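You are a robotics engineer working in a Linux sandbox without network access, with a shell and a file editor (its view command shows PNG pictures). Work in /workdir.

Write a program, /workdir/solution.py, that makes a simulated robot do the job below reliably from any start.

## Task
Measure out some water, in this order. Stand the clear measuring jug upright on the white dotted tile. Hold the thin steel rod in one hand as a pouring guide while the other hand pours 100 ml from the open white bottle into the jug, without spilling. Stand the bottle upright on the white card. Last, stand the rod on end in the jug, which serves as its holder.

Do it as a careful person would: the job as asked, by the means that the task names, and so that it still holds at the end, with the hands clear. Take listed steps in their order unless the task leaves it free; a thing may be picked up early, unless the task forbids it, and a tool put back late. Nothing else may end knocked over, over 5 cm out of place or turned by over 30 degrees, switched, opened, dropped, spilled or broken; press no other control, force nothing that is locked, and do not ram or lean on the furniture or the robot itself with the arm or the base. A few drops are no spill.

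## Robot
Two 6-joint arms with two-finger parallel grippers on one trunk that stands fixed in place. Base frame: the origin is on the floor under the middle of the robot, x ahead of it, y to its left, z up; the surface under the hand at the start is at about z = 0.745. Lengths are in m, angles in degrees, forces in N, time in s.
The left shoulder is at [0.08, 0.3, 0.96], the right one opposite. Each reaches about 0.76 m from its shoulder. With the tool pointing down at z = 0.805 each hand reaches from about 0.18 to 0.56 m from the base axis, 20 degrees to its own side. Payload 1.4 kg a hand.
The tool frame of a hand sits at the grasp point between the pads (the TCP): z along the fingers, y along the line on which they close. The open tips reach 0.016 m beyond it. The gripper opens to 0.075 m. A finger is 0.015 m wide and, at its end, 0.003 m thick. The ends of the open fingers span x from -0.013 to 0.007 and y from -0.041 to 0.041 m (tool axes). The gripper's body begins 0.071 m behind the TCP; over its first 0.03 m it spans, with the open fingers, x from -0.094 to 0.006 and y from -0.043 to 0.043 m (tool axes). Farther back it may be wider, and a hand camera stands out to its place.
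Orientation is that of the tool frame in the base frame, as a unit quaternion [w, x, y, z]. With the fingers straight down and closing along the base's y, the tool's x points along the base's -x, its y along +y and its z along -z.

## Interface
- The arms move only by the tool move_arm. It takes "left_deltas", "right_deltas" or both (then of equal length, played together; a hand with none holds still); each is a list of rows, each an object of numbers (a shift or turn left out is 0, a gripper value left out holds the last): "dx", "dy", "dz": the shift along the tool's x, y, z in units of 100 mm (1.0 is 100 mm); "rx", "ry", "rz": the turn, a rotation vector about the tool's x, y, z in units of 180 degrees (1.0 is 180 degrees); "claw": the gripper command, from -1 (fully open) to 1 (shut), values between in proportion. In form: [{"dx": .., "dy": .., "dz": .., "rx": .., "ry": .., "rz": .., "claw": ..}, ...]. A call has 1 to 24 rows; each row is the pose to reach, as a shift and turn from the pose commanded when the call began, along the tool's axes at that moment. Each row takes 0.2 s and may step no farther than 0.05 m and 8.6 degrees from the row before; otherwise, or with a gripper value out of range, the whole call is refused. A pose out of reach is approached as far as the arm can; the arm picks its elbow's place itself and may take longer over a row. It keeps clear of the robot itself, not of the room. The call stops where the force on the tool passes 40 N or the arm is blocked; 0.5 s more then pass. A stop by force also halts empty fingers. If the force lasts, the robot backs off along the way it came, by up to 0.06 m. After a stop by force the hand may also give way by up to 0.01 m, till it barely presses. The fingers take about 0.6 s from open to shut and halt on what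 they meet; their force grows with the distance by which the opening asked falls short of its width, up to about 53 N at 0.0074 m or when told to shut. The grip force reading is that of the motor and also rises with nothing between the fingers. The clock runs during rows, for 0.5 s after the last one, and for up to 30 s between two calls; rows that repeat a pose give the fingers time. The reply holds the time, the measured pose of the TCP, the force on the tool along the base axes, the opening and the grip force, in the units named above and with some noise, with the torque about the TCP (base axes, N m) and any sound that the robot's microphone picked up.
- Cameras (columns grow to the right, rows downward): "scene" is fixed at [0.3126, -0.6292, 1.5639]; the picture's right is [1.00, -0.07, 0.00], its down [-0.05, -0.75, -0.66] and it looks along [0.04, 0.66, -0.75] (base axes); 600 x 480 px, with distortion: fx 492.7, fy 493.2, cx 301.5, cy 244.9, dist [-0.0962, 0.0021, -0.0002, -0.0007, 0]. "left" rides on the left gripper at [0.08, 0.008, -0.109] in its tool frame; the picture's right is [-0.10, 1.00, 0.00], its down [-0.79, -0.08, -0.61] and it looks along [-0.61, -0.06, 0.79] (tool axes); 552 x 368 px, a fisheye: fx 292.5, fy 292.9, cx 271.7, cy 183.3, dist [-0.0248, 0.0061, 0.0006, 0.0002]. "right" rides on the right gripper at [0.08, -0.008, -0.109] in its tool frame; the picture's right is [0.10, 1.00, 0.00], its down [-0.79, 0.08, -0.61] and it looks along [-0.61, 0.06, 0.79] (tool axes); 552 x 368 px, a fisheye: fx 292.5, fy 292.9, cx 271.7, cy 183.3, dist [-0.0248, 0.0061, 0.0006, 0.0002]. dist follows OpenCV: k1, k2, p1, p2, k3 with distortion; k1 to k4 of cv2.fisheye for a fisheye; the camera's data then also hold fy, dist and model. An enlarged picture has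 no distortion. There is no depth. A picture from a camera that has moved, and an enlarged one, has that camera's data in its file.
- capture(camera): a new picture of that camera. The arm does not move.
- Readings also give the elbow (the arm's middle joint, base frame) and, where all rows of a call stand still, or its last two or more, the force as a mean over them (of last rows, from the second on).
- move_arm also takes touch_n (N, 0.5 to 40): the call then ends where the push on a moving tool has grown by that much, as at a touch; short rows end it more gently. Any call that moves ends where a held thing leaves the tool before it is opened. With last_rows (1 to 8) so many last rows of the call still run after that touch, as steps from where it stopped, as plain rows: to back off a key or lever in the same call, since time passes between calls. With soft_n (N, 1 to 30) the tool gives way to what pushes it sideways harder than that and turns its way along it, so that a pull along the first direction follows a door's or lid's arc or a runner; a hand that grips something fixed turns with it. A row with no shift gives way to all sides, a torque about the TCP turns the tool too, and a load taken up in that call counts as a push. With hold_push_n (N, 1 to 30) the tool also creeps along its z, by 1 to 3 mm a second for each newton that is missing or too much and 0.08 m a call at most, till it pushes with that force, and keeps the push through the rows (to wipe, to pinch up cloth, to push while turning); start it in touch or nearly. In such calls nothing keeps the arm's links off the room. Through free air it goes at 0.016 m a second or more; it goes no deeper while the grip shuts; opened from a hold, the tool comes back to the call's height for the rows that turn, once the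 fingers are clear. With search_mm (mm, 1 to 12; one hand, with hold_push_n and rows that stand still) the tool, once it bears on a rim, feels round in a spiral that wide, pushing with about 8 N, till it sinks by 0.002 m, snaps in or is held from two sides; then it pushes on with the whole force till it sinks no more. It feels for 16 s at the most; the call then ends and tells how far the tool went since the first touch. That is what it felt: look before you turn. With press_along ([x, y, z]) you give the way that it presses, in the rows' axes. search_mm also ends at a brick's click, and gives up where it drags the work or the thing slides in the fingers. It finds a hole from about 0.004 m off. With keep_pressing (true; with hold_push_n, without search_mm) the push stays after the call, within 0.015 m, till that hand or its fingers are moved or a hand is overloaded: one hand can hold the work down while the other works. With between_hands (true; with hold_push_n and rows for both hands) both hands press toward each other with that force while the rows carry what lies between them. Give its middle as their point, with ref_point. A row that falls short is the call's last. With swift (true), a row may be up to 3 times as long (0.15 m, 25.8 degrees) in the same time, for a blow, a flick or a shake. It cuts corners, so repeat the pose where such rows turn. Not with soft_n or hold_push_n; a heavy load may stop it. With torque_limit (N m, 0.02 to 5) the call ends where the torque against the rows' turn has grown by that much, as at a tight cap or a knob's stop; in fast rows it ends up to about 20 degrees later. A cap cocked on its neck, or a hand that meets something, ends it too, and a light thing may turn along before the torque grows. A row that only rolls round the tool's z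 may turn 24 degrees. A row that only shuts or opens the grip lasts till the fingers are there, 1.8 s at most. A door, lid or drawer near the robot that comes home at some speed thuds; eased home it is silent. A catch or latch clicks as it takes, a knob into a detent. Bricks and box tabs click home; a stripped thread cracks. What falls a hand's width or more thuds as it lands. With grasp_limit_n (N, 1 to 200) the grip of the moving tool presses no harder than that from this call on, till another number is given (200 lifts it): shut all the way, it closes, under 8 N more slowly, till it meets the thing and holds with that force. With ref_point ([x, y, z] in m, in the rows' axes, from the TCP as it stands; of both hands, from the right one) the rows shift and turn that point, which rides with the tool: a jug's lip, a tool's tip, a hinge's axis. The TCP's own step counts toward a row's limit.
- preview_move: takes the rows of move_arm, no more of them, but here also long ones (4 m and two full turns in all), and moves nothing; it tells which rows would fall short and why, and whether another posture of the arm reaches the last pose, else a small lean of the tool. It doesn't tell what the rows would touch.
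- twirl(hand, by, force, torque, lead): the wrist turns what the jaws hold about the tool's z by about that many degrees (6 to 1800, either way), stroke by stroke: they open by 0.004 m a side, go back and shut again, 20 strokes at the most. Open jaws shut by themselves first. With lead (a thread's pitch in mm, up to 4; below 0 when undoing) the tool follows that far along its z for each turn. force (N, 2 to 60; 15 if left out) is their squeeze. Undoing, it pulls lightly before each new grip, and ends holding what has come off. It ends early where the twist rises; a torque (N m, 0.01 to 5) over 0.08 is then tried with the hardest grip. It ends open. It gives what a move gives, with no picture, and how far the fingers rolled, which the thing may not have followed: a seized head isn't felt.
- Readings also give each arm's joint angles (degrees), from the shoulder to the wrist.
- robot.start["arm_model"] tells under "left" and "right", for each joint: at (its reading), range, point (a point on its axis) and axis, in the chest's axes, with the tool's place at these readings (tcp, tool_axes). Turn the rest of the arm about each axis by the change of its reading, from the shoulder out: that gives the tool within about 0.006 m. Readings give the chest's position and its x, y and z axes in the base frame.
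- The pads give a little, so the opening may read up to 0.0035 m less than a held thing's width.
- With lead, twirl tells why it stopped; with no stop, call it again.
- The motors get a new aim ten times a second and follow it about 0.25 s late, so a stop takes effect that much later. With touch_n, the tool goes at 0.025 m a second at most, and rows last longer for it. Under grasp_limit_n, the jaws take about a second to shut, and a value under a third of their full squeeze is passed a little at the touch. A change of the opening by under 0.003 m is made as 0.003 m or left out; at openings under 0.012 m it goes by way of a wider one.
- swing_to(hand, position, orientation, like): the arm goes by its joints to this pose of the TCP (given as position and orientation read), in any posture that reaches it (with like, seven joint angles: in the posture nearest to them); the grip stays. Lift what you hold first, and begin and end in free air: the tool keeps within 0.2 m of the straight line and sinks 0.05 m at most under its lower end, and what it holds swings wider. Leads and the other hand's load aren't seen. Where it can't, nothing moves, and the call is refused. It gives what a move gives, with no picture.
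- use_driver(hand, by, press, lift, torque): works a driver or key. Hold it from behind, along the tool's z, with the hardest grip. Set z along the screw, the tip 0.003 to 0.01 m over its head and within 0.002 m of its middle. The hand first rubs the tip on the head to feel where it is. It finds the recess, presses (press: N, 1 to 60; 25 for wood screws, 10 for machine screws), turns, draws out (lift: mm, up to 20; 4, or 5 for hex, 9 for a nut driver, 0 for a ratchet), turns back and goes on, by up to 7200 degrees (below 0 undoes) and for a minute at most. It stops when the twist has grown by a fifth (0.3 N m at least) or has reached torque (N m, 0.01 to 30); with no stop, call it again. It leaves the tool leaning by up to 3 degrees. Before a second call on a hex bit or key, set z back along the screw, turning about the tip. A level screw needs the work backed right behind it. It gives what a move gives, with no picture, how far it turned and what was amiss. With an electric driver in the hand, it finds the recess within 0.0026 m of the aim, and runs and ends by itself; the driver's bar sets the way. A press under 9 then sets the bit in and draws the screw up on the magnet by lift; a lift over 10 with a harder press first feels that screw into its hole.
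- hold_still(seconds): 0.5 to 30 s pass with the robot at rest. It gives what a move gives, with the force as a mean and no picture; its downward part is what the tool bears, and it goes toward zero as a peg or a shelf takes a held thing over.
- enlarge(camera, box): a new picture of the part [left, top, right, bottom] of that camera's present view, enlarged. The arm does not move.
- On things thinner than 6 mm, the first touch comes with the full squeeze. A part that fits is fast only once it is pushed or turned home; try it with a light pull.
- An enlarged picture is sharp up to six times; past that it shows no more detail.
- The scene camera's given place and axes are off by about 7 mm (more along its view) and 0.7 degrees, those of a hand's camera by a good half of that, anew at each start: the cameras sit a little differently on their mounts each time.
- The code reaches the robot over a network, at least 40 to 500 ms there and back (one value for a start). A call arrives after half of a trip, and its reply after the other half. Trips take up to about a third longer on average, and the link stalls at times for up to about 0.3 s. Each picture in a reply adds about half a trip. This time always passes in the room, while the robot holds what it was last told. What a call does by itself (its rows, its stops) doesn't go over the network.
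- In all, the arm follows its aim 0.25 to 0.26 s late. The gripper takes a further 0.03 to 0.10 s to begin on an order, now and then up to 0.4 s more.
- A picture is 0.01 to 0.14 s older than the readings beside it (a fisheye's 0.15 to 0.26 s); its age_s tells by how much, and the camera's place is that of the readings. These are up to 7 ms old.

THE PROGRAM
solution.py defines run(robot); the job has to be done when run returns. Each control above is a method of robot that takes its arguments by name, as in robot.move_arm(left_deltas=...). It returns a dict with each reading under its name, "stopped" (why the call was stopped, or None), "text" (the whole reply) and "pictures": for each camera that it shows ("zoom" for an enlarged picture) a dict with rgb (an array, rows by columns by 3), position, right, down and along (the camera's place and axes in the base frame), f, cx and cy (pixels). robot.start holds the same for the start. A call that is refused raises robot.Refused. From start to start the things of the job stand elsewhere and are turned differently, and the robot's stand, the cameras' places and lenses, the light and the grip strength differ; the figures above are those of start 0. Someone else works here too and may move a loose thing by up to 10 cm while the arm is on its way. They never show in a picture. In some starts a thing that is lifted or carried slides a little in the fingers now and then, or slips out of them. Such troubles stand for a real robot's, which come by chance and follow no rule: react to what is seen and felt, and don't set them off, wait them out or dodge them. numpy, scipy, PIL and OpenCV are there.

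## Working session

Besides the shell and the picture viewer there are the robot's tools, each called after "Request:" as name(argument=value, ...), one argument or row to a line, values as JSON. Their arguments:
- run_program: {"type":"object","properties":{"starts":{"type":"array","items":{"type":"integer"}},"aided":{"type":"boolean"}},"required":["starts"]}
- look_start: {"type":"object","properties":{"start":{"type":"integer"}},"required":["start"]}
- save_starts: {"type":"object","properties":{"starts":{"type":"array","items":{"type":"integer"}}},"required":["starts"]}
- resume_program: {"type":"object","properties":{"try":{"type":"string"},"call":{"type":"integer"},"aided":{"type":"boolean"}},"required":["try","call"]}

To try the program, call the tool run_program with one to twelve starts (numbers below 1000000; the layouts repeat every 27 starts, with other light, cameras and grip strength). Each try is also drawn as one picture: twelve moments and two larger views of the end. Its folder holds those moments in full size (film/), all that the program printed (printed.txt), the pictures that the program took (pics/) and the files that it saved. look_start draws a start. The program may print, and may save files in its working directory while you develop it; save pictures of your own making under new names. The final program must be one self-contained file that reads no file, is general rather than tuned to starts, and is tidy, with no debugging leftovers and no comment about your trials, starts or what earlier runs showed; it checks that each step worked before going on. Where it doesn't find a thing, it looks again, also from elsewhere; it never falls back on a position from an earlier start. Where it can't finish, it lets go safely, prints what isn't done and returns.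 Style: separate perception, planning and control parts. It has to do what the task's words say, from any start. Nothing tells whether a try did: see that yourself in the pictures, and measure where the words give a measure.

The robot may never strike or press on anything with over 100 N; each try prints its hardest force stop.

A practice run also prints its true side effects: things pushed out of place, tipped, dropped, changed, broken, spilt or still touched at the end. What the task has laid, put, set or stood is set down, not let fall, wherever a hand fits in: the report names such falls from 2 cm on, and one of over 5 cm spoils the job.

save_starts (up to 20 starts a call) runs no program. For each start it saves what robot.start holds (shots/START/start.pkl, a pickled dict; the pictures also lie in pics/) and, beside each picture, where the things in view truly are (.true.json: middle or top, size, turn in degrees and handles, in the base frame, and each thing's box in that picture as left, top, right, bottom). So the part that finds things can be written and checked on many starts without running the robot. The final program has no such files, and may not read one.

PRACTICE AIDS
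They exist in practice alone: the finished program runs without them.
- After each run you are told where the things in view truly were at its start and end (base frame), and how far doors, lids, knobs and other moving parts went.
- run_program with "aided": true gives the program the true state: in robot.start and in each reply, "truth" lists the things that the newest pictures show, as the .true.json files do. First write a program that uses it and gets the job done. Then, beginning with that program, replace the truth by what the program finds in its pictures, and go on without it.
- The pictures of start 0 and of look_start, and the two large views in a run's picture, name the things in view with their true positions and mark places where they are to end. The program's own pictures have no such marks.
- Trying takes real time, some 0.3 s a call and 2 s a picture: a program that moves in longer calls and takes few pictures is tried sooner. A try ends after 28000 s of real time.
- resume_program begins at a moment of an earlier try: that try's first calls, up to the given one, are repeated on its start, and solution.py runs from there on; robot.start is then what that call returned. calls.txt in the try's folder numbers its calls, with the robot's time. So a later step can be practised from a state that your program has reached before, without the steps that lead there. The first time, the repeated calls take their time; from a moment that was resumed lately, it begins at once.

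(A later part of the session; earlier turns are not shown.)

```bash
cd /workdir && cat src/50_control.py src/54_cell.py
```

```text
# ======================================================================================
# Control
# ======================================================================================

MAX_ROWS = 24
JOINT_LAG = rad([0.16, 0.36, 0.34, 0.25, 0.28, 0.22])  # how far friction makes a moving joint trail


class Link:
    """The robot's calls, and its newest readings."""

    def __init__(self, robot):
        self.robot, self.readings = robot, robot.start
        self.on_stop = []

    def call(self, name, **arguments):
        try:
            reply = getattr(self.robot, name)(**arguments)
        except self.robot.Refused as refusal:
            raise Trouble(f"the robot refused {name}: {refusal}") from None
        if "left_position" in reply:
            self.readings = reply
        if reply.get("stopped"):
            self.readings = self.robot.hold_still(seconds=0.5)
            for notify in self.on_stop:
                notify(reply["stopped"])
            raise Trouble(f"{name} {reply['stopped']}")
        return reply

    def wait(self, seconds):
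        self.call("hold_still", seconds=seconds)


class Arm:
    """Moves one arm to true poses, and takes pictures with its camera."""

    def __init__(self, link, name):
        self.link, self.name = link, name
        picture = link.call("capture", camera=name)["pictures"][name]
        self.model = ArmModel(name, inverse(self.read_pose()) @ camera_pose(picture))
        self.held, self.in_hand = None, None  # what the hand holds, and that thing's pose in the tool frame
        self.slipped = False
        self.start_afresh()
        link.on_stop.append(self.note_stop)

    def note_stop(self, reason):
        if f"{self.name} hand" in reason or not any(f"{name} hand" in reason for name in SIDES):
            self.slipped |= "left the tool" in reason
            self.start_afresh()

    def start_afresh(self):
        self.command = self.read_pose()
        self.trim = np.zeros(6)  # added to the joint angles to work off what friction and load leave
        self.drift = np.zeros(6)  # the way in which each joint last moved, from -1 to 1

    def reading(self, what):
        return self.link.readings[f"{self.name}_{what}"]

    def read_pose(self):
        pose = shift(self.reading("position"))
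        pose[:3, :3] = Rotation.from_quat(np.roll(self.reading("orientation"), -1)).as_matrix()
        return pose

    @property
    def gap(self):
        return self.reading("finger_gap")

    @property
    def joints(self):
        return self.model.true_joints(self.read_pose())

    @property
    def pose(self):
        return self.model.tool(self.joints)

    @property
    def wanted(self):
        """The joint angles that the present command is meant to give."""
        return self.model.true_joints(self.command) - self.trim - self.drift * JOINT_LAG

    @property
    def aim(self):
        return self.model.tool(self.wanted)

    def has(self, name):
        """Whether the fingers are closed to the width of this thing."""
        return not self.slipped and -0.005 < self.gap - WIDTH[name] < 0.006

    def balls(self):
        load = [placed(self.in_hand, BALLS[self.held])] if self.held else []
        return np.vstack([hand_balls(self.gap), *load])

    def send(self, commands, gap=None, **options):
        """Play commanded poses, one a row."""
        for first in range(0, len(commands), MAX_ROWS):
            part = commands[first:first + MAX_ROWS]
            steps = inverse(self.command) @ part
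            values = np.c_[steps[:, :3, 3] * 10, rotation_vector(steps) / math.pi]
            rows = [dict(zip(("dx", "dy", "dz", "rx", "ry", "rz"), map(float, row))) for row in values]
            if gap is not None:
                rows[0]["claw"] = float(np.clip(1 - 2 * gap / FULL_GAP, -1, 1))
            self.link.call("move_arm", **{f"{self.name}_deltas": rows}, **options)
            self.command = part[-1]

    def follow(self, postures, step, swing, trim=None):
        """Pass through closely spaced joint postures, at no more than this step and swing a row."""
        trim = self.trim if trim is None else trim
        aims = np.vstack([self.wanted + self.trim, postures + trim])
        tools = self.model.tool(aims)
        spin, way = difference(tools[1:], tools[:-1])
        effort = np.max([norm(way) / step, norm(spin) / swing, np.abs(np.diff(aims, axis=0)).max(1) / rad(9)], 0)
        progress = np.r_[0, np.cumsum(effort + 1e-9)]
        count = math.ceil(progress[-1])
        # Half steps at both ends make for a soft start and stop, and a last row of rest for sharp pictures.
        marks = np.r_[0, (np.arange(count) + 0.5) / count, 1, 1] * progress[-1]
        aims = np.stack([np.interp(marks, progress, angles) for angles in aims.T], 1)
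        drifts = [self.drift]
        for move in np.diff(aims, axis=0):
            drifts.append(np.clip(drifts[-1] + move / rad(0.12), -1, 1))
        self.send(self.model.read_tool(aims + np.array(drifts) * JOINT_LAG)[1:])
        self.trim, self.drift = trim, drifts[-1]

    def travel(self, route):
        """Go through free air by way of these joint postures."""
        corners = [self.wanted, *route]
        postures = np.vstack([np.linspace(a, b, int(np.abs(b - a).max() / 0.02) + 2)[1:]
                              for a, b in zip(corners, corners[1:])])
        self.follow(postures, 0.034, rad(6.2), np.zeros(6))

    def glide(self, *poses, step=0.02, swing=rad(5)):
        """Take the tool along straight lines through these true poses."""
        postures = self.model.solve(polyline([self.aim, *poses]))
        if not np.isfinite(postures).all():
            raise Trouble(f"a pose is out of the {self.name} arm's reach")
        self.follow(postures, step, swing)

    def settle(self, tolerance=0.0012, tries=4):
        """Work off the lag that friction and load leave."""
        wanted = self.wanted
        for _ in range(tries):
            spin, way = difference(self.model.tool(wanted), self.pose)
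            if norm(way) < tolerance and norm(spin) < 8 * tolerance:
                return
            self.follow(wanted[None], 0.01, rad(3), np.clip(self.trim + 0.8 * (wanted - self.joints), -0.05, 0.05))

    def grip(self, gap, force=200):
        self.send(np.array([self.command] * 3), gap, grasp_limit_n=force)

    def look(self):
        for _ in range(3):
            picture = self.link.call("capture", camera=self.name)["pictures"][self.name]
            view = View(picture, self.model, self.gap)
            if norm(view.read_tool[:3, 3] - self.reading("position")) < 0.001:
                break
            self.link.wait(0.5)
        return view

    def zoom(self, wide, points):
        picture = self.link.call("enlarge", camera=self.name, box=wide.box_round(points))["pictures"]["zoom"]
        return View(picture, self.model, self.gap)


# ======================================================================================
# Control: both arms at the bench
# ======================================================================================

LIGHT_GRIP = 1.5  # newtons; a rod held like this swings by its own weight


class Cell:
    """Moves the arms among the things, and keeps track of where these are."""

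    def __init__(self, robot):
        self.link = Link(robot)
        self.link.wait(0.5)
        self.arms = [Arm(self.link, name) for name in SIDES]
        self.left, self.right = self.arms
        self.scene = Scene()
        self.taken_from = {}
        self.aloft = False

    def other(self, arm):
        return self.right if arm is self.left else self.left

    def free_arms(self):
        return [arm for arm in self.arms if not arm.held]

    def body(self, arm):
        return Space(arm.model, arm.balls(), []).as_obstacle(arm.joints)

    def space(self, arm, without=(), high=False, alone=False):
        """The arm's free space; high keeps it above anything that may stand on the bench."""
        more = [block([0.15, -0.5, 0], [2, 0.55, BENCH + BOTTLE_HEIGHT + 0.005])] * high + [self.body(self.other(arm))] * (not alone)
        return Space(arm.model, arm.balls(), obstacles(self.scene, without) + more)

    def go(self, arm, posture, **how):
        for margin in (0.035, 0.02, 0.008):
            route = self.space(arm, **how).route(arm.joints, posture, margin)
            if route:
                return arm.travel(route)
        raise Trouble(f"the {arm.name} arm finds no way")

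    def park_pose(self, arm):
        side = SIDES[arm.name]
        return tool_pose([0.27, 0.33 * side, 1.0], -rad(20) * side, rad(78))

    def park(self, arm):
        if not arm.held:
            self.go(arm, arm.model.solve(self.park_pose(arm)))

    def lift_off(self):
        """Take the hands up from where they start: the left one under the cupboard, the right one over the bottle."""
        pose = self.left.pose
        pose[0, 3] = min(pose[0, 3], 0.28)
        self.left.glide(pose, self.park_pose(self.left))
        pose = self.right.pose
        pose[0, 3], pose[2, 3] = min(pose[0, 3], 0.48), 0.93
        self.right.glide(pose, tool_pose([pose[0, 3], -0.32, 1.0], 0, rad(75)), self.park_pose(self.right))
        self.aloft = True

    # ---------------------------------------------------------------- looking

    def viewpoints(self, arm, target, radius, distances, name=None, high=False, elevations=(35, 88)):
        """Postures from which the arm's camera has a clear view of a ball round the target."""
        space = self.space(arm, high=high)
        postures = space.viewpoints(target, radius, distances, rad(elevations))
        if len(postures):
            eyes = (arm.model.tool(postures) @ arm.model.mount)[:, :3, 3]
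            blockers = self.space(arm, [name, "tile", "jug"]).obstacles[1:]
            seen = in_sight(eyes, ring(target, 0.6 * radius, 6), blockers).sum(1)
            postures = postures[seen >= min(6, np.percentile(seen, 70))]
        return postures

    def survey(self, arms, count=1):
        """Wide views of the whole bench, taken from above all that may stand on it."""
        views = []
        for arm in arms:
            self.park(arm)
            for y in np.array([0.22, 0.02, -0.15])[:2 + (len(arms) == 1)] * SIDES[arm.name]:
                target = np.array([self.scene.bench_edge + 0.22, y, BENCH])
                postures = self.viewpoints(arm, target, 0.1, (0.3, 0.5), high=True)
                for posture in varied(postures, arm.joints, count) if len(postures) else []:
                    self.go(arm, posture, high=True)
                    views.append(arm.look())
            self.park(arm)
        return views

    def observe(self, arm, name, count=2):
        """Wide and enlarged views of a thing from different sides."""
        other = self.other(arm)
        held = other.held == name
        target = middle_of(name, other.pose @ other.in_hand if held else self.scene[name])
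        radius = {"jug": 0.11, "bottle": 0.1}.get(name, 0.085)
        postures = self.viewpoints(arm, target, radius, (0.22, 0.45), name, elevations=(0, 30) if held else (35, 88))
        views = []
        for posture in arm_views(arm.model, postures, arm.joints, target, count):
            self.go(arm, posture)
            wide = arm.look()
            views += [wide, arm.zoom(wide, target + radius * np.vstack([wide.pose[:3, :2].T, -wide.pose[:3, :2].T]))]
        return views

    def sight_tile(self, arm, place, count):
        """Views of the tile from varied postures: the wide ones, and the enlarged ones with the dots' pose."""
        postures = self.viewpoints(arm, place, 0.06, (0.25, 0.42), "tile", high=True)
        views, sightings = [], []
        for posture in varied(postures, arm.joints, count) if len(postures) else []:
            self.go(arm, posture, high=True)
            views.append(arm.look())
            close = arm.zoom(views[-1], ring(place, 0.09))
            dots = find_dots(close, place)
            if dots is not None:
                sightings.append((close, dots))
        return views, sightings

    def search_tile(self, views):
        """Look closely at the white patches in these views. Returns a sighting of the tile's dots, or None."""
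        for place in white_patches(views, self.scene, 3):
            arm = max(self.free_arms(), key=lambda arm: SIDES[arm.name] * place[1])
            sightings = self.sight_tile(arm, place, 1)[1]
            self.park(arm)
            if sightings:
                return sightings[0]
        return None

    def calibrate(self, place):
        """Learn the arms' errors from views of the tile. Returns the wide views taken on the way."""
        views, sightings = [], []
        for arm in self.arms:
            wide, close = self.sight_tile(arm, place, 10)
            self.park(arm)
            if len(close) < 7:
                raise Trouble(f"the {arm.name} camera saw the tile too seldom")
            views, sightings = views + wide, sightings + close
        for _ in range(4):
            dots, misfits = calibrate([arm.model for arm in self.arms], sightings)
            if misfits.max() < 2.5:
                break
            del sightings[misfits.argmax()]
        else:
            raise Trouble("the views of the tile do not agree")
        for view in views + [view for view, _ in sightings]:
            view.locate()
        self.scene.poses["tile"] = tile_from_dots(dots, [view for view, _ in sightings])
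        return views

    def get_bearings(self):
        """Find the bench and the tile, calibrate the arms, and find everything else."""
        if not self.aloft:
            self.lift_off()
        self.scene.poses.clear()
        views = [arm.look() for arm in self.arms]
        self.scene.bench_edge = find_bench_edge(views) or self.scene.bench_edge
        views += self.survey(self.arms)
        sighting = self.search_tile(views) or self.search_tile(self.survey(self.arms, 2))
        if sighting is None:
            raise Trouble("the tile is not to be seen")
        views += self.calibrate(np.array([*sighting[1][:2, 3], TILE_TOP]))
        for view in views:
            view.locate()
        self.scene.bench_edge = find_bench_edge(views) or self.scene.bench_edge
        for name in ("bottle", "card", "rod", "jug"):
            self.search(name, views)
        self.scene.poses["jug"] = jug_turn(views, self.scene["jug"])[0]
        cap = find_cap(views, self.scene)
        if cap is not None:
            self.scene.poses["cap"] = cap

    def search(self, name, views=()):
        """Look for a thing on the whole bench, in these views and if need be in new ones."""
        self.scene.poses.pop(name, None)
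        views = list(views)
        for count in (1, 2, 3, 0):
            pose, match = find(name, views, self.scene) if views else (None, 0)
            if match > GOOD_MATCH[name]:
                self.scene.poses[name] = pose
                return
            if count:
                views = self.survey(self.free_arms(), count)
        raise Trouble(f"the {name} is not to be seen")

    def locate(self, name, arm):
        """Find exactly where a thing is now."""
        for _ in range(4):
            if name not in self.scene.poses:
                self.search(name)
            before, views = self.scene[name], self.observe(arm, name, 3 if name == "jug" else 2)
            pose, match = find(name, views, self.scene) if views else (None, 0)
            if match < GOOD_MATCH[name]:
                del self.scene.poses[name]
                continue
            self.scene.poses[name] = jug_turn(views, pose)[0] if name == "jug" else pose
            if apart(name, pose, before) < 0.025:
                return
        raise Trouble(f"the {name} is not where it seemed to be")

    def locate_tile(self, arm):
        before = self.scene["tile"]
        for _ in range(3):
            for view in self.observe(arm, "tile", 1)[::-1]:
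                dots = find_dots(view, before[:3, 3])
                if dots is not None:
                    self.scene.poses["tile"] = tile_from_dots(dots, [view], before)
                    return
        sighting = self.search_tile(self.survey(self.free_arms()))
        if sighting is None:
            raise Trouble("the tile is not to be seen")
        self.scene.poses["tile"] = tile_from_dots(sighting[1], [sighting[0]])

    # ---------------------------------------------------------------- handling

    def take(self, arm, name, tool, force=200):
        """Grip a thing with the tool at this pose."""
        pose, ready = self.scene[name], arm.model.solve(backed(tool, APPROACH[name]))
        arm.grip(OPENING[name])
        self.go(arm, ready)
        if not still_there(name, [arm.look()], self.scene):
            self.locate(name, arm)
            if apart(name, self.scene[name], pose) > 0.004:
                raise Trouble(f"the {name} is no longer where it was")
            self.go(arm, ready)
        arm.glide(backed(tool, 0.03))
        arm.settle(0.002, 2)
        arm.glide(tool, step=0.008)
        arm.settle()
        self.taken_from[name] = self.scene.poses.pop(name)
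        arm.held, arm.in_hand = name, inverse(tool) @ pose
        arm.grip(0, force)
        if not arm.has(name):
            raise Trouble(f"the fingers did not close on the {name}")

    def check_hold(self, arm, views=()):
        """Make sure that the hand still has its thing, and see how that sits in the fingers. Returns the match."""
        own = arm.look()
        if not arm.has(arm.held):
            raise Trouble(f"the {arm.held} has left the hand")
        in_hand, match = find_in_hand(arm.held, [own, *views], own.tool, arm.in_hand)
        if match > 0.7 * GOOD_MATCH[arm.held]:
            arm.in_hand = in_hand
        return match

    def lift(self, arm):
        arm.glide(raised(arm.aim, CARRY), step=0.01)
        return self.check_hold(arm)

    def carry(self, arm, place):
        """Take the held thing upright to above this place. Returns the pose that it is to have there."""
        plan = plan_set_down(self.space(arm), arm.held, arm.in_hand, arm.aim, place)
        if plan is None:
            raise Trouble(f"there is no way to carry the {arm.held} to its place")
        arm.glide(*plan[2])
        return plan[1] @ arm.in_hand

    def set_down(self, arm, pose, opening=None):
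        """Lower the held thing to where it rests at this pose, and let go of it."""
        tool = pose @ inverse(arm.in_hand)
        arm.glide(raised(tool, 0.008), step=0.012)
        arm.settle()
        arm.glide(raised(tool, -0.002), step=0.003)
        arm.settle(0.0025, 2)
        self.let_go(arm, pose, opening)

    def let_go(self, arm, pose, opening=None):
        """Open the hand and draw it back from its thing, which stays at this pose."""
        name = arm.held
        arm.held, arm.slipped, self.scene.poses[name] = None, False, pose
        arm.grip(opening or OPENING[name])
        away = backed(arm.aim, APPROACH[name])
        arm.glide(away if np.isfinite(arm.model.solve(away)).all() else raised(arm.aim, 0.02))

    def put_back(self, arm):
        """Return the held thing to where it was taken from."""
        pose = self.taken_from[arm.held]
        if arm.held != "rod":
            return self.set_down(arm, self.carry(arm, pose[:3, 3]))
        tools = plan_rod_raising(self.space(arm), pose)
        if tools is None or tilt_of(arm.in_hand) < rad(120):
            self.go(arm, arm.model.solve(raised(pose @ inverse(arm.in_hand), CARRY)))
            return self.set_down(arm, pose)
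        self.go(arm, arm.model.solve(raised(tools[-1], CARRY)))
        arm.glide(tools[-1], step=0.01)
        arm.grip(0, LIGHT_GRIP)
        arm.glide(*tools[::-1], step=0.012, swing=rad(4))
        self.let_go(arm, pose)

    def recover(self):
        """After trouble: see what the hands still hold, and draw back from what they have lost."""
        for arm in self.arms:
            if arm.held and not arm.slipped:
                arm.grip(0)
            if arm.held and not arm.has(arm.held):
                self.let_go(arm, self.scene.landing(arm.held, arm.pose @ arm.in_hand))
            arm.slipped = False
        for arm in self.free_arms():
            self.park(arm)
```

```bash
cd /workdir && cat src/60_task.py src/38_water.py dev/rec.py
```

```text
# ======================================================================================
# The job
# ======================================================================================

WANTED = 100.0  # millilitres
READY_TILT = rad(50)  # no water runs yet
TRIES = 5


class Job(Cell):
    def __init__(self, robot):
        super().__init__(robot)
        self.depth = 0.0  # of the water in the jug
        self.tilt = READY_TILT  # the most that the bottle has been tipped
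        self.steps = {self.get_bearings: "finding the things",
                      self.stand_jug: "standing the jug on the tile",
                      self.pour_water: "pouring the water along the rod",
                      self.stand_bottle: "standing the bottle on the card",
                      self.stand_rod: "standing the rod in the jug"}
        self.done = set()

    def work(self):
        """Do the steps in their order, each till it has worked or has gone wrong too often."""
        failures, troubled = dict.fromkeys(self.steps, 0), False
        while len(self.done) < len(self.steps) and max(failures.values()) < TRIES:
            step = next(step for step in self.steps if step not in self.done)
            try:
                if troubled:
                    self.recover()
                troubled = False
                step()
                self.done.add(step)
            except Trouble as trouble:
                print(f"Trouble in {self.steps[step]}: {trouble}.")
                failures[step] += 1
                troubled = True

    def finish(self):
        """Put down whatever is still in hand, and tell what is not done."""
        for arm in self.arms[::-1] * 2:
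            try:
                self.recover()
                if arm.held:
                    self.put_back(arm)
                self.park(arm)
            except Trouble as trouble:
                print(f"Trouble in clearing the {arm.name} hand: {trouble}.")
        for step, words in self.steps.items():
            if step not in self.done:
                print(f"Not done: {words}.")
        print(f"The jug holds about {jug_volume(self.depth):.0f} ml.")

    # ---------------------------------------------------------------- the jug

    def plan_jug(self):
        """The arm that is to move the jug, and its grasp."""
        plans = [(plan_jug_grasp(self.space(arm, ["jug"], alone=True), self.scene["jug"], self.scene.place("tile")), arm)
                 for arm in self.arms]
        plans = [(plan[0] + 0.3 * (arm is self.left), arm, plan[1]) for plan, arm in plans if plan]
        if not plans:
            raise Trouble("neither hand can take the jug to the tile")
        return max(plans, key=lambda plan: plan[0])[1:]

    def take_jug(self):
        if "jug" not in self.scene.poses:
            self.search("jug")
        looker = self.plan_jug()[0]
        self.locate("jug", looker)
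        arm, grasp = self.plan_jug()
        self.park(self.other(arm))
        self.take(arm, "jug", self.scene["jug"] @ grasp)
        self.lift(arm)
        return arm

    def jug_off_tile(self):
        return norm(self.scene.place("jug") - self.scene.place("tile"))

    def stand_jug(self):
        for arm in self.arms:
            if arm.held not in (None, "jug"):
                self.put_back(arm)
                self.park(arm)
        arm = next((arm for arm in self.arms if arm.held), None) or self.take_jug()
        helper, place = self.other(arm), self.scene.place("tile")
        pose = self.carry(arm, place)
        self.locate_tile(helper)
        self.park(helper)
        if norm(self.scene.place("tile") - place) > 0.008:
            raise Trouble("the tile has been moved")
        self.check_hold(arm)
        self.set_down(arm, pose)
        self.locate("jug", arm)
        self.park(arm)
        if self.jug_off_tile() > 0.012:
            raise Trouble("the jug does not stand in the middle of the tile")

    def check_jug(self, arm):
        """Make sure that the jug still stands on the tile."""
        self.locate("jug", arm)
        if self.jug_off_tile() > 0.018:
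            self.done.discard(self.stand_jug)
            raise Trouble("the jug no longer stands on the tile")

    # ---------------------------------------------------------------- the pouring

    def take_rod(self):
        """Pick the rod up so that it points along the fingers."""
        arm = self.left
        for _ in range(3):
            self.locate("rod", arm)
            tools = plan_rod_raising(self.space(arm, ["rod"]), self.scene["rod"])
            if tools is not None:
                break
            self.shift_rod()
        else:
            raise Trouble("there is no room to raise the rod")
        self.take(arm, "rod", tools[0], LIGHT_GRIP)
        arm.in_hand = ROD_IN_LINE
        arm.glide(*tools[1:], step=0.012, swing=rad(4))
        arm.settle(0.002, 2)
        arm.grip(0)
        if self.lift(arm) < GOOD_MATCH["rod"] or tilt_of(arm.in_hand) < rad(160):
            self.put_back(arm)
            raise Trouble("the rod did not swing into line")

    def shift_rod(self):
        arm = self.left
        plan = plan_rod_shift(self.space(arm, ["rod"]), self.scene)
        if plan is None:
            raise Trouble("the rod cannot be picked up")
        pinch, tool, way = plan
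        self.take(arm, "rod", pinch)
        arm.glide(raised(pinch, CARRY), *way)
        self.set_down(arm, raised(tool, 0.002) @ arm.in_hand)

    def holds_rod_in_line(self):
        if self.left.held and tilt_of(self.left.in_hand) < rad(120):
            self.put_back(self.left)
        return bool(self.left.held)

    def take_bottle(self, to_pour):
        arm = self.right
        self.locate("card", arm)
        self.locate("bottle", arm)
        tool = plan_bottle_grasp(self.space(arm, ["bottle"]), self.scene["bottle"], self.scene["jug"] if to_pour else None,
                                 self.scene.place("card"))
        if tool is None:
            raise Trouble("the bottle cannot be gripped")
        self.take(arm, "bottle", tool)
        self.lift(arm)

    def line_up(self):
        """Bring the rod into the jug's mouth and the bottle beside the jug. Returns the pour."""
        left, right, jug = self.left, self.right, self.scene["jug"]
        dots = apply(self.scene.dots(), TILE_DOTS)
        plan = plan_pour(self.space(left, alone=True), self.space(right, alone=True), jug, right.in_hand, left.in_hand,
                         dots[norm(dots - jug[:3, 3]) < 0.04])
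        if plan is None:
            raise Trouble("there is no way to pour")
        pour, right.in_hand, guide = plan
        rod, ready = guide @ left.in_hand, left.model.solve(backed(guide, ROD_ENTRY))
        self.go(left, ready)
        if not still_there("jug", [left.look()], self.scene):
            self.check_jug(left)
            if apart("jug", self.scene["jug"], jug) > 0.006:
                raise Trouble("the jug has been moved")
            self.go(left, ready)
        way = self.space(right).level_way(right.aim, pour.bottle(0.0) @ inverse(right.in_hand))
        if way is None:
            raise Trouble("there is no way to the jug")
        right.glide(*way)
        self.check_hold(right)
        self.check_hold(left)
        left.glide(rod @ inverse(left.in_hand))
        left.settle()
        return pour

    def tip(self, pour, tilt):
        arm = self.right
        start = tilt_of(arm.aim @ arm.in_hand)
        arm.glide(*pour.bottle(np.linspace(start, tilt, 2 + int(abs(tilt - start) / rad(3)))[1:]) @ inverse(arm.in_hand), swing=rad(3))

    def read_level(self, gauge, picture):
        """Wait till the water in the jug is calm, and note its depth. Returns whether it could be seen."""
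        readings = []
        for count in range(14):
            self.link.wait(2)
            reading = gauge.measure(picture())
            if reading is not None:
                readings.append(reading)
                depth = gauge.level(readings, count < 11)
                if depth is not None:
                    self.depth = depth
                    return True
        return False

    def dose(self, pour):
        """Tip the bottle further by portions, which get smaller as the jug fills."""
        left, right = self.left, self.right
        self.tip(pour, READY_TILT)
        right.settle()
        wide = left.look()
        self.check_hold(right, [wide])

        def picture():
            return left.zoom(wide, ring(self.scene.place("jug"), 0.06))

        gauge = WaterGauge(picture(), self.scene.dots(), self.scene["jug"], self.depth)
        if gauge.usable.sum() < 10:
            raise Trouble("too few of the tile's dots show through the jug")
        self.tilt = max(READY_TILT, self.tilt - rad(3))
        while self.tilt < POUR_TILTS[-1]:
            if not (left.has("rod") and right.has("bottle")):
                raise Trouble("a hand has lost its hold")
            missing = WANTED - jug_volume(self.depth)
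            if missing > 2.5:
                self.tilt = tilt_to_pour(self.tilt, np.clip(0.6 * missing, 3, 35))
                self.tip(pour, self.tilt)
                if self.read_level(gauge, picture):
                    continue
            self.tip(pour, self.tilt - rad(10))
            if not self.read_level(gauge, picture):
                raise Trouble("the water's level is not to be seen")
            if jug_volume(self.depth) > WANTED - 4:
                return
        raise Trouble("the bottle has run dry")

    def pour_water(self):
        if not self.holds_rod_in_line():
            self.take_rod()
        if not self.right.held:
            self.take_bottle(True)
        pour = self.line_up()
        try:
            self.dose(pour)
        finally:
            self.tip(pour, 0.0)
            self.left.glide(backed(self.left.aim, ROD_ENTRY))

    # ---------------------------------------------------------------- the clearing up

    def stand_bottle(self):
        arm = self.right
        if not arm.held:
            self.take_bottle(False)
        pose = self.carry(arm, self.scene.place("card"))
        self.check_hold(arm)
        self.set_down(arm, pose)
        self.locate("bottle", arm)
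        self.locate("card", arm)
        if (np.abs(apply(inverse(self.scene["card"]), self.scene.place("bottle"))[:2]) > CARD_HALF - 0.024).any():
            raise Trouble("the bottle does not stand on the card")

    def rod_stands_in_jug(self):
        for arm in self.arms:
            views = self.observe(arm, "jug", 2)
            self.park(arm)
            if views:
                jug = refit("jug", views, self.scene["jug"], 0.005)[0]
                rod, match = find_rod_in_jug(views, jug, self.scene["rod"])
                if match > GOOD_MATCH["rod"] and norm(rod[:3, 3] - jug[:3, 3]) < JUG_FOOT:
                    self.scene.poses.update(jug=jug, rod=rod)
                    return True
        return False

    def stand_rod(self):
        arm, helper = self.left, self.right
        if not self.holds_rod_in_line():
            if "rod" in self.scene.poses and self.rod_stands_in_jug():
                return
            self.take_rod()
        self.check_jug(helper)
        self.park(helper)
        self.check_hold(arm)
        plan = plan_rod_rest(self.space(arm), self.scene["jug"], arm.in_hand)
        if plan is None:
            raise Trouble("there is no way to stand the rod in the jug")
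        above, inside = np.array(plan) @ arm.in_hand
        self.go(arm, arm.model.solve(plan[0]))
        views = self.observe(helper, "rod", 2)
        self.park(helper)
        self.check_hold(arm, views)
        if apart("rod", plan[0] @ arm.in_hand, above) > 0.012:
            raise Trouble("the rod has slid in the fingers")
        arm.glide(above @ inverse(arm.in_hand))
        arm.settle()
        arm.glide(raised(inside, CARRY) @ inverse(arm.in_hand), step=0.012)
        self.set_down(arm, inside, ROD_RELEASE)
        if not self.rod_stands_in_jug():
            raise Trouble("the rod is not to be seen in the jug")


def run(robot):
    job = Job(robot)
    job.work()
    job.finish()
# ======================================================================================
# Perception: the water
# ======================================================================================

WATER_INDEX = 1.333


def jug_volume(depth):
    """Millilitres that the jug holds at this depth."""
    return 1e6 * math.pi * depth * (0.0474 + 0.0355 * depth) ** 2


def seen_through_water(points, eye, depth):
    """Where on their own level the points seem to lie when a sheet of water covers them."""
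    out, height = points[..., :2] - eye[:2], eye[2] - points[..., 2:]
    slope = norm(out)[..., None] / height
    for _ in range(3):
        stretch = height / (height - depth + depth / np.sqrt(WATER_INDEX ** 2 + (WATER_INDEX ** 2 - 1) * slope ** 2))
        slope = stretch * norm(out)[..., None] / height
    return np.concatenate([eye[:2] + stretch * out, points[..., 2:]], -1)


class WaterGauge:
    """Tells the water's depth from how it magnifies the tile's dots for a camera that keeps its place."""

    def __init__(self, view, dots, jug, depth):
        self.dots, self.bias = dots, np.zeros_like(TILE_DOTS)
        self.depth = self.first_depth = depth
        self.zeros = [0.0]  # what it showed, beyond the first depth, while no water had run
        for _ in range(3):
            offsets, contrast = self.offsets(view, depth)
            self.bias = self.bias + offsets
        places = apply(dots, TILE_DOTS)
        entry = places + (view.eye - places) * 0.02 / (view.eye[2] - TILE_TOP)
        under_water = np.maximum(norm((places - jug[:3, 3])[:, :2]), norm((entry - jug[:3, 3])[:, :2])) < 0.0425
        self.usable = under_water & (contrast > 0.1) & (norm(offsets) < 0.0001) & view.usable(view.project(places))

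    def expected(self, view, points, depth):
        return seen_through_water(apply(self.dots, points), view.eye, depth)

    def offsets(self, view, depth):
        return dot_offsets(grey(view), lambda points: view.project(self.expected(view, points + self.bias[:, None], depth)))

    def measure(self, view):
        """The depth, and how far the dots stray from it, which tells of ripples; None if they do not show."""
        depth = self.depth
        for _ in range(4):
            offsets, contrast = self.offsets(view, depth)
            good = self.usable & (contrast > 0.1)
            if good.sum() < 8:
                return None
            per_depth = (self.expected(view, TILE_DOTS, depth + 0.001) - self.expected(view, TILE_DOTS, depth)) / 0.001
            causes = np.stack([per_depth @ self.dots[:3, :3], np.cross(UP, TILE_DOTS), *np.eye(3)[:2, None] + 0 * TILE_DOTS], -1)
            weight = np.ones(good.sum())
            for _ in range(5):
                rows = np.vstack([(causes[good] * weight[:, None, None]).reshape(-1, 4), 0.1 * np.eye(4)[2:]])
                values = np.linalg.lstsq(rows, np.r_[(offsets[good] * weight[:, None]).ravel(), 0, 0], rcond=None)[0]
                stray = norm(offsets[good] - causes[good] @ values)
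                weight = 1 / np.hypot(1, stray / (1.5 * np.median(stray) + 1e-6))
            depth = float(np.clip(depth + values[0], -0.003, 0.05))
        self.depth = depth
        return depth, np.median(stray)

    def level(self, readings, patient):
        """The depth that these readings agree on; None if it is worth waiting for the water to calm down."""
        depths, strays = np.array(readings[-4:]).T
        calm, rise = strays < 0.00003, depths[-1] - self.first_depth
        if calm.all() and abs(rise) < 0.001:
            self.zeros.append(rise)
        elif patient and not (calm.sum() == 4 and np.ptp(depths) < 0.0008):
            return None
        return float(np.median(depths) - np.median(self.zeros))




# ---- dev recorder
import pickle as _pickle, time as _time, os as _os, traceback as _tb
np.set_printoptions(precision=4,suppress=True,linewidth=170)
_REC={'views':[],'calls':0,'truth':None,'tag':'','t':0,'off':np.zeros(3)}
_N=dict(jug='measuring jug',tile='calibration tile',bottle='water bottle',card='index card',rod='extension bar',cap='bottle cap')
_call=Link.call
def _rec_call(self,name,**a):
    r=_call(self,name,**a);_REC['calls']+=1;_REC['t']=r.get('time',_REC.get('t'))
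    if r.get('truth'):
        _REC['truth']={**(_REC['truth'] or {}),**{t['name']:dict(t,call=_REC['calls']) for t in r['truth']}}
    if r.get('stopped'): print('  [stop]',_REC['calls'],name,r['stopped'])
    if 'sound' in r['text'] or 'hear' in r['text']: print('  [sound]',_REC['calls'],[l for l in r['text'].split('\n') if 'sound' in l or 'hear' in l])
    return r
Link.call=_rec_call
_vinit=View.__init__
def _rec_view(self,picture,model,gap):
    _vinit(self,picture,model,gap)
    p={k:v for k,v in picture.items() if k!='rgb'};p['png']=cv2.imencode('.png',picture['rgb'])[1];j=_REC.get('job')
    self.index=len(_REC['views'])
    _REC['views'].append(dict(picture=p,hand=model.name,gap=gap,errors=model.errors.copy(),mount=model.read_mount,truth=_REC['truth'],call=_REC['calls'],tag=_REC['tag'],t=_REC.get('t'),
        scene=j and dict(j.scene.poses),edge=j and j.scene.bench_edge,held=j and {a.name:(a.held,a.in_hand,a.pose) for a in j.arms}))
View.__init__=_rec_view
def _vs(name,pose):
    "believed middle minus truth (mm), after the gauge offset"
    t=(_REC['truth'] or {}).get(_N[name])
    if not t: return ''
    m=middle_of(name,pose)+(pose[:3,0]*.0143 if name=='jug' else 0)
    yaw=np.degrees(math.atan2(pose[1,2],pose[0,2]) if name=='rod' else yaw_of(pose))
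    return f"err {((m-_REC['off']-t['centre'])*1e3).round(0)} yaw {yaw:.0f}/{t['yaw']:.0f} tilt {np.degrees(tilt_of(pose)):.1f}/{t['tilt']}"+('' if t.get('call')==_REC['calls'] else ' (old)')
def _wrap(owner,n,after=None):
    f=getattr(owner,n) if not isinstance(owner,dict) else owner[n]
    def g(*a,**k):
        r=f(*a,**k);after(r,*a);return r
    setattr(owner,n,g) if not isinstance(owner,dict) else owner.__setitem__(n,g)
def _p(*a): print(f"[{_REC['calls']} t{_REC['t']:.0f} v{len(_REC['views'])-1}]",*a)
_G=globals()
_wrap(_G,'find',lambda r,n,v,s:_p('find',n,len(v),f'{r[1]:.2f}',_vs(n,r[0])))
_wrap(_G,'jug_turn',lambda r,v,p:_p('  turn',f'{r[1]:.2f}',_vs('jug',r[0])))
_wrap(_G,'find_in_hand',lambda r,n,v,tool,g:_p('in hand',n,f'{r[1]:.2f}','change',(difference(r[0],g)[1]*1e3).round(1),np.degrees(difference(r[0],g)[0]).round(1),_vs(n,tool@r[0])))
_wrap(_G,'calibrate',lambda r,m,s:_p('calibrate',len(s),r[1].max().round(1),np.median(r[1]).round(1)))
def _tile(r,*a):
    if _REC['truth'] and not _REC['off'].any(): _REC['off']=np.r_[r[:2,3]-_REC['truth'][_N['tile']]['centre'][:2],0]
    _p('tile',_REC['off'].round(4),_vs('tile',r))
_wrap(_G,'tile_from_dots',_tile)
_wrap(Arm,'grip',lambda r,a,*k:_p('grip',a.name,k,a.gap,a.reading('grip_force'),a.reading('wrist_force')))
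_ginit=Cell.__init__
def _init(self,robot): _ginit(self,robot);_REC['job']=self
Cell.__init__=_init
_run=run
def run(robot):
    t=_time.time()
    if robot.start.get('truth'): _REC['truth']={x['name']:x for x in robot.start['truth']}
    try: _run(robot)
    except Exception: print(_tb.format_exc())
    finally:
        _pickle.dump(_REC['views'],open('views.pkl','wb'));print('real time',round(_time.time()-t),'cpu',round(_time.process_time()),'calls',_REC['calls'],'pictures',len(_REC['views']))
```

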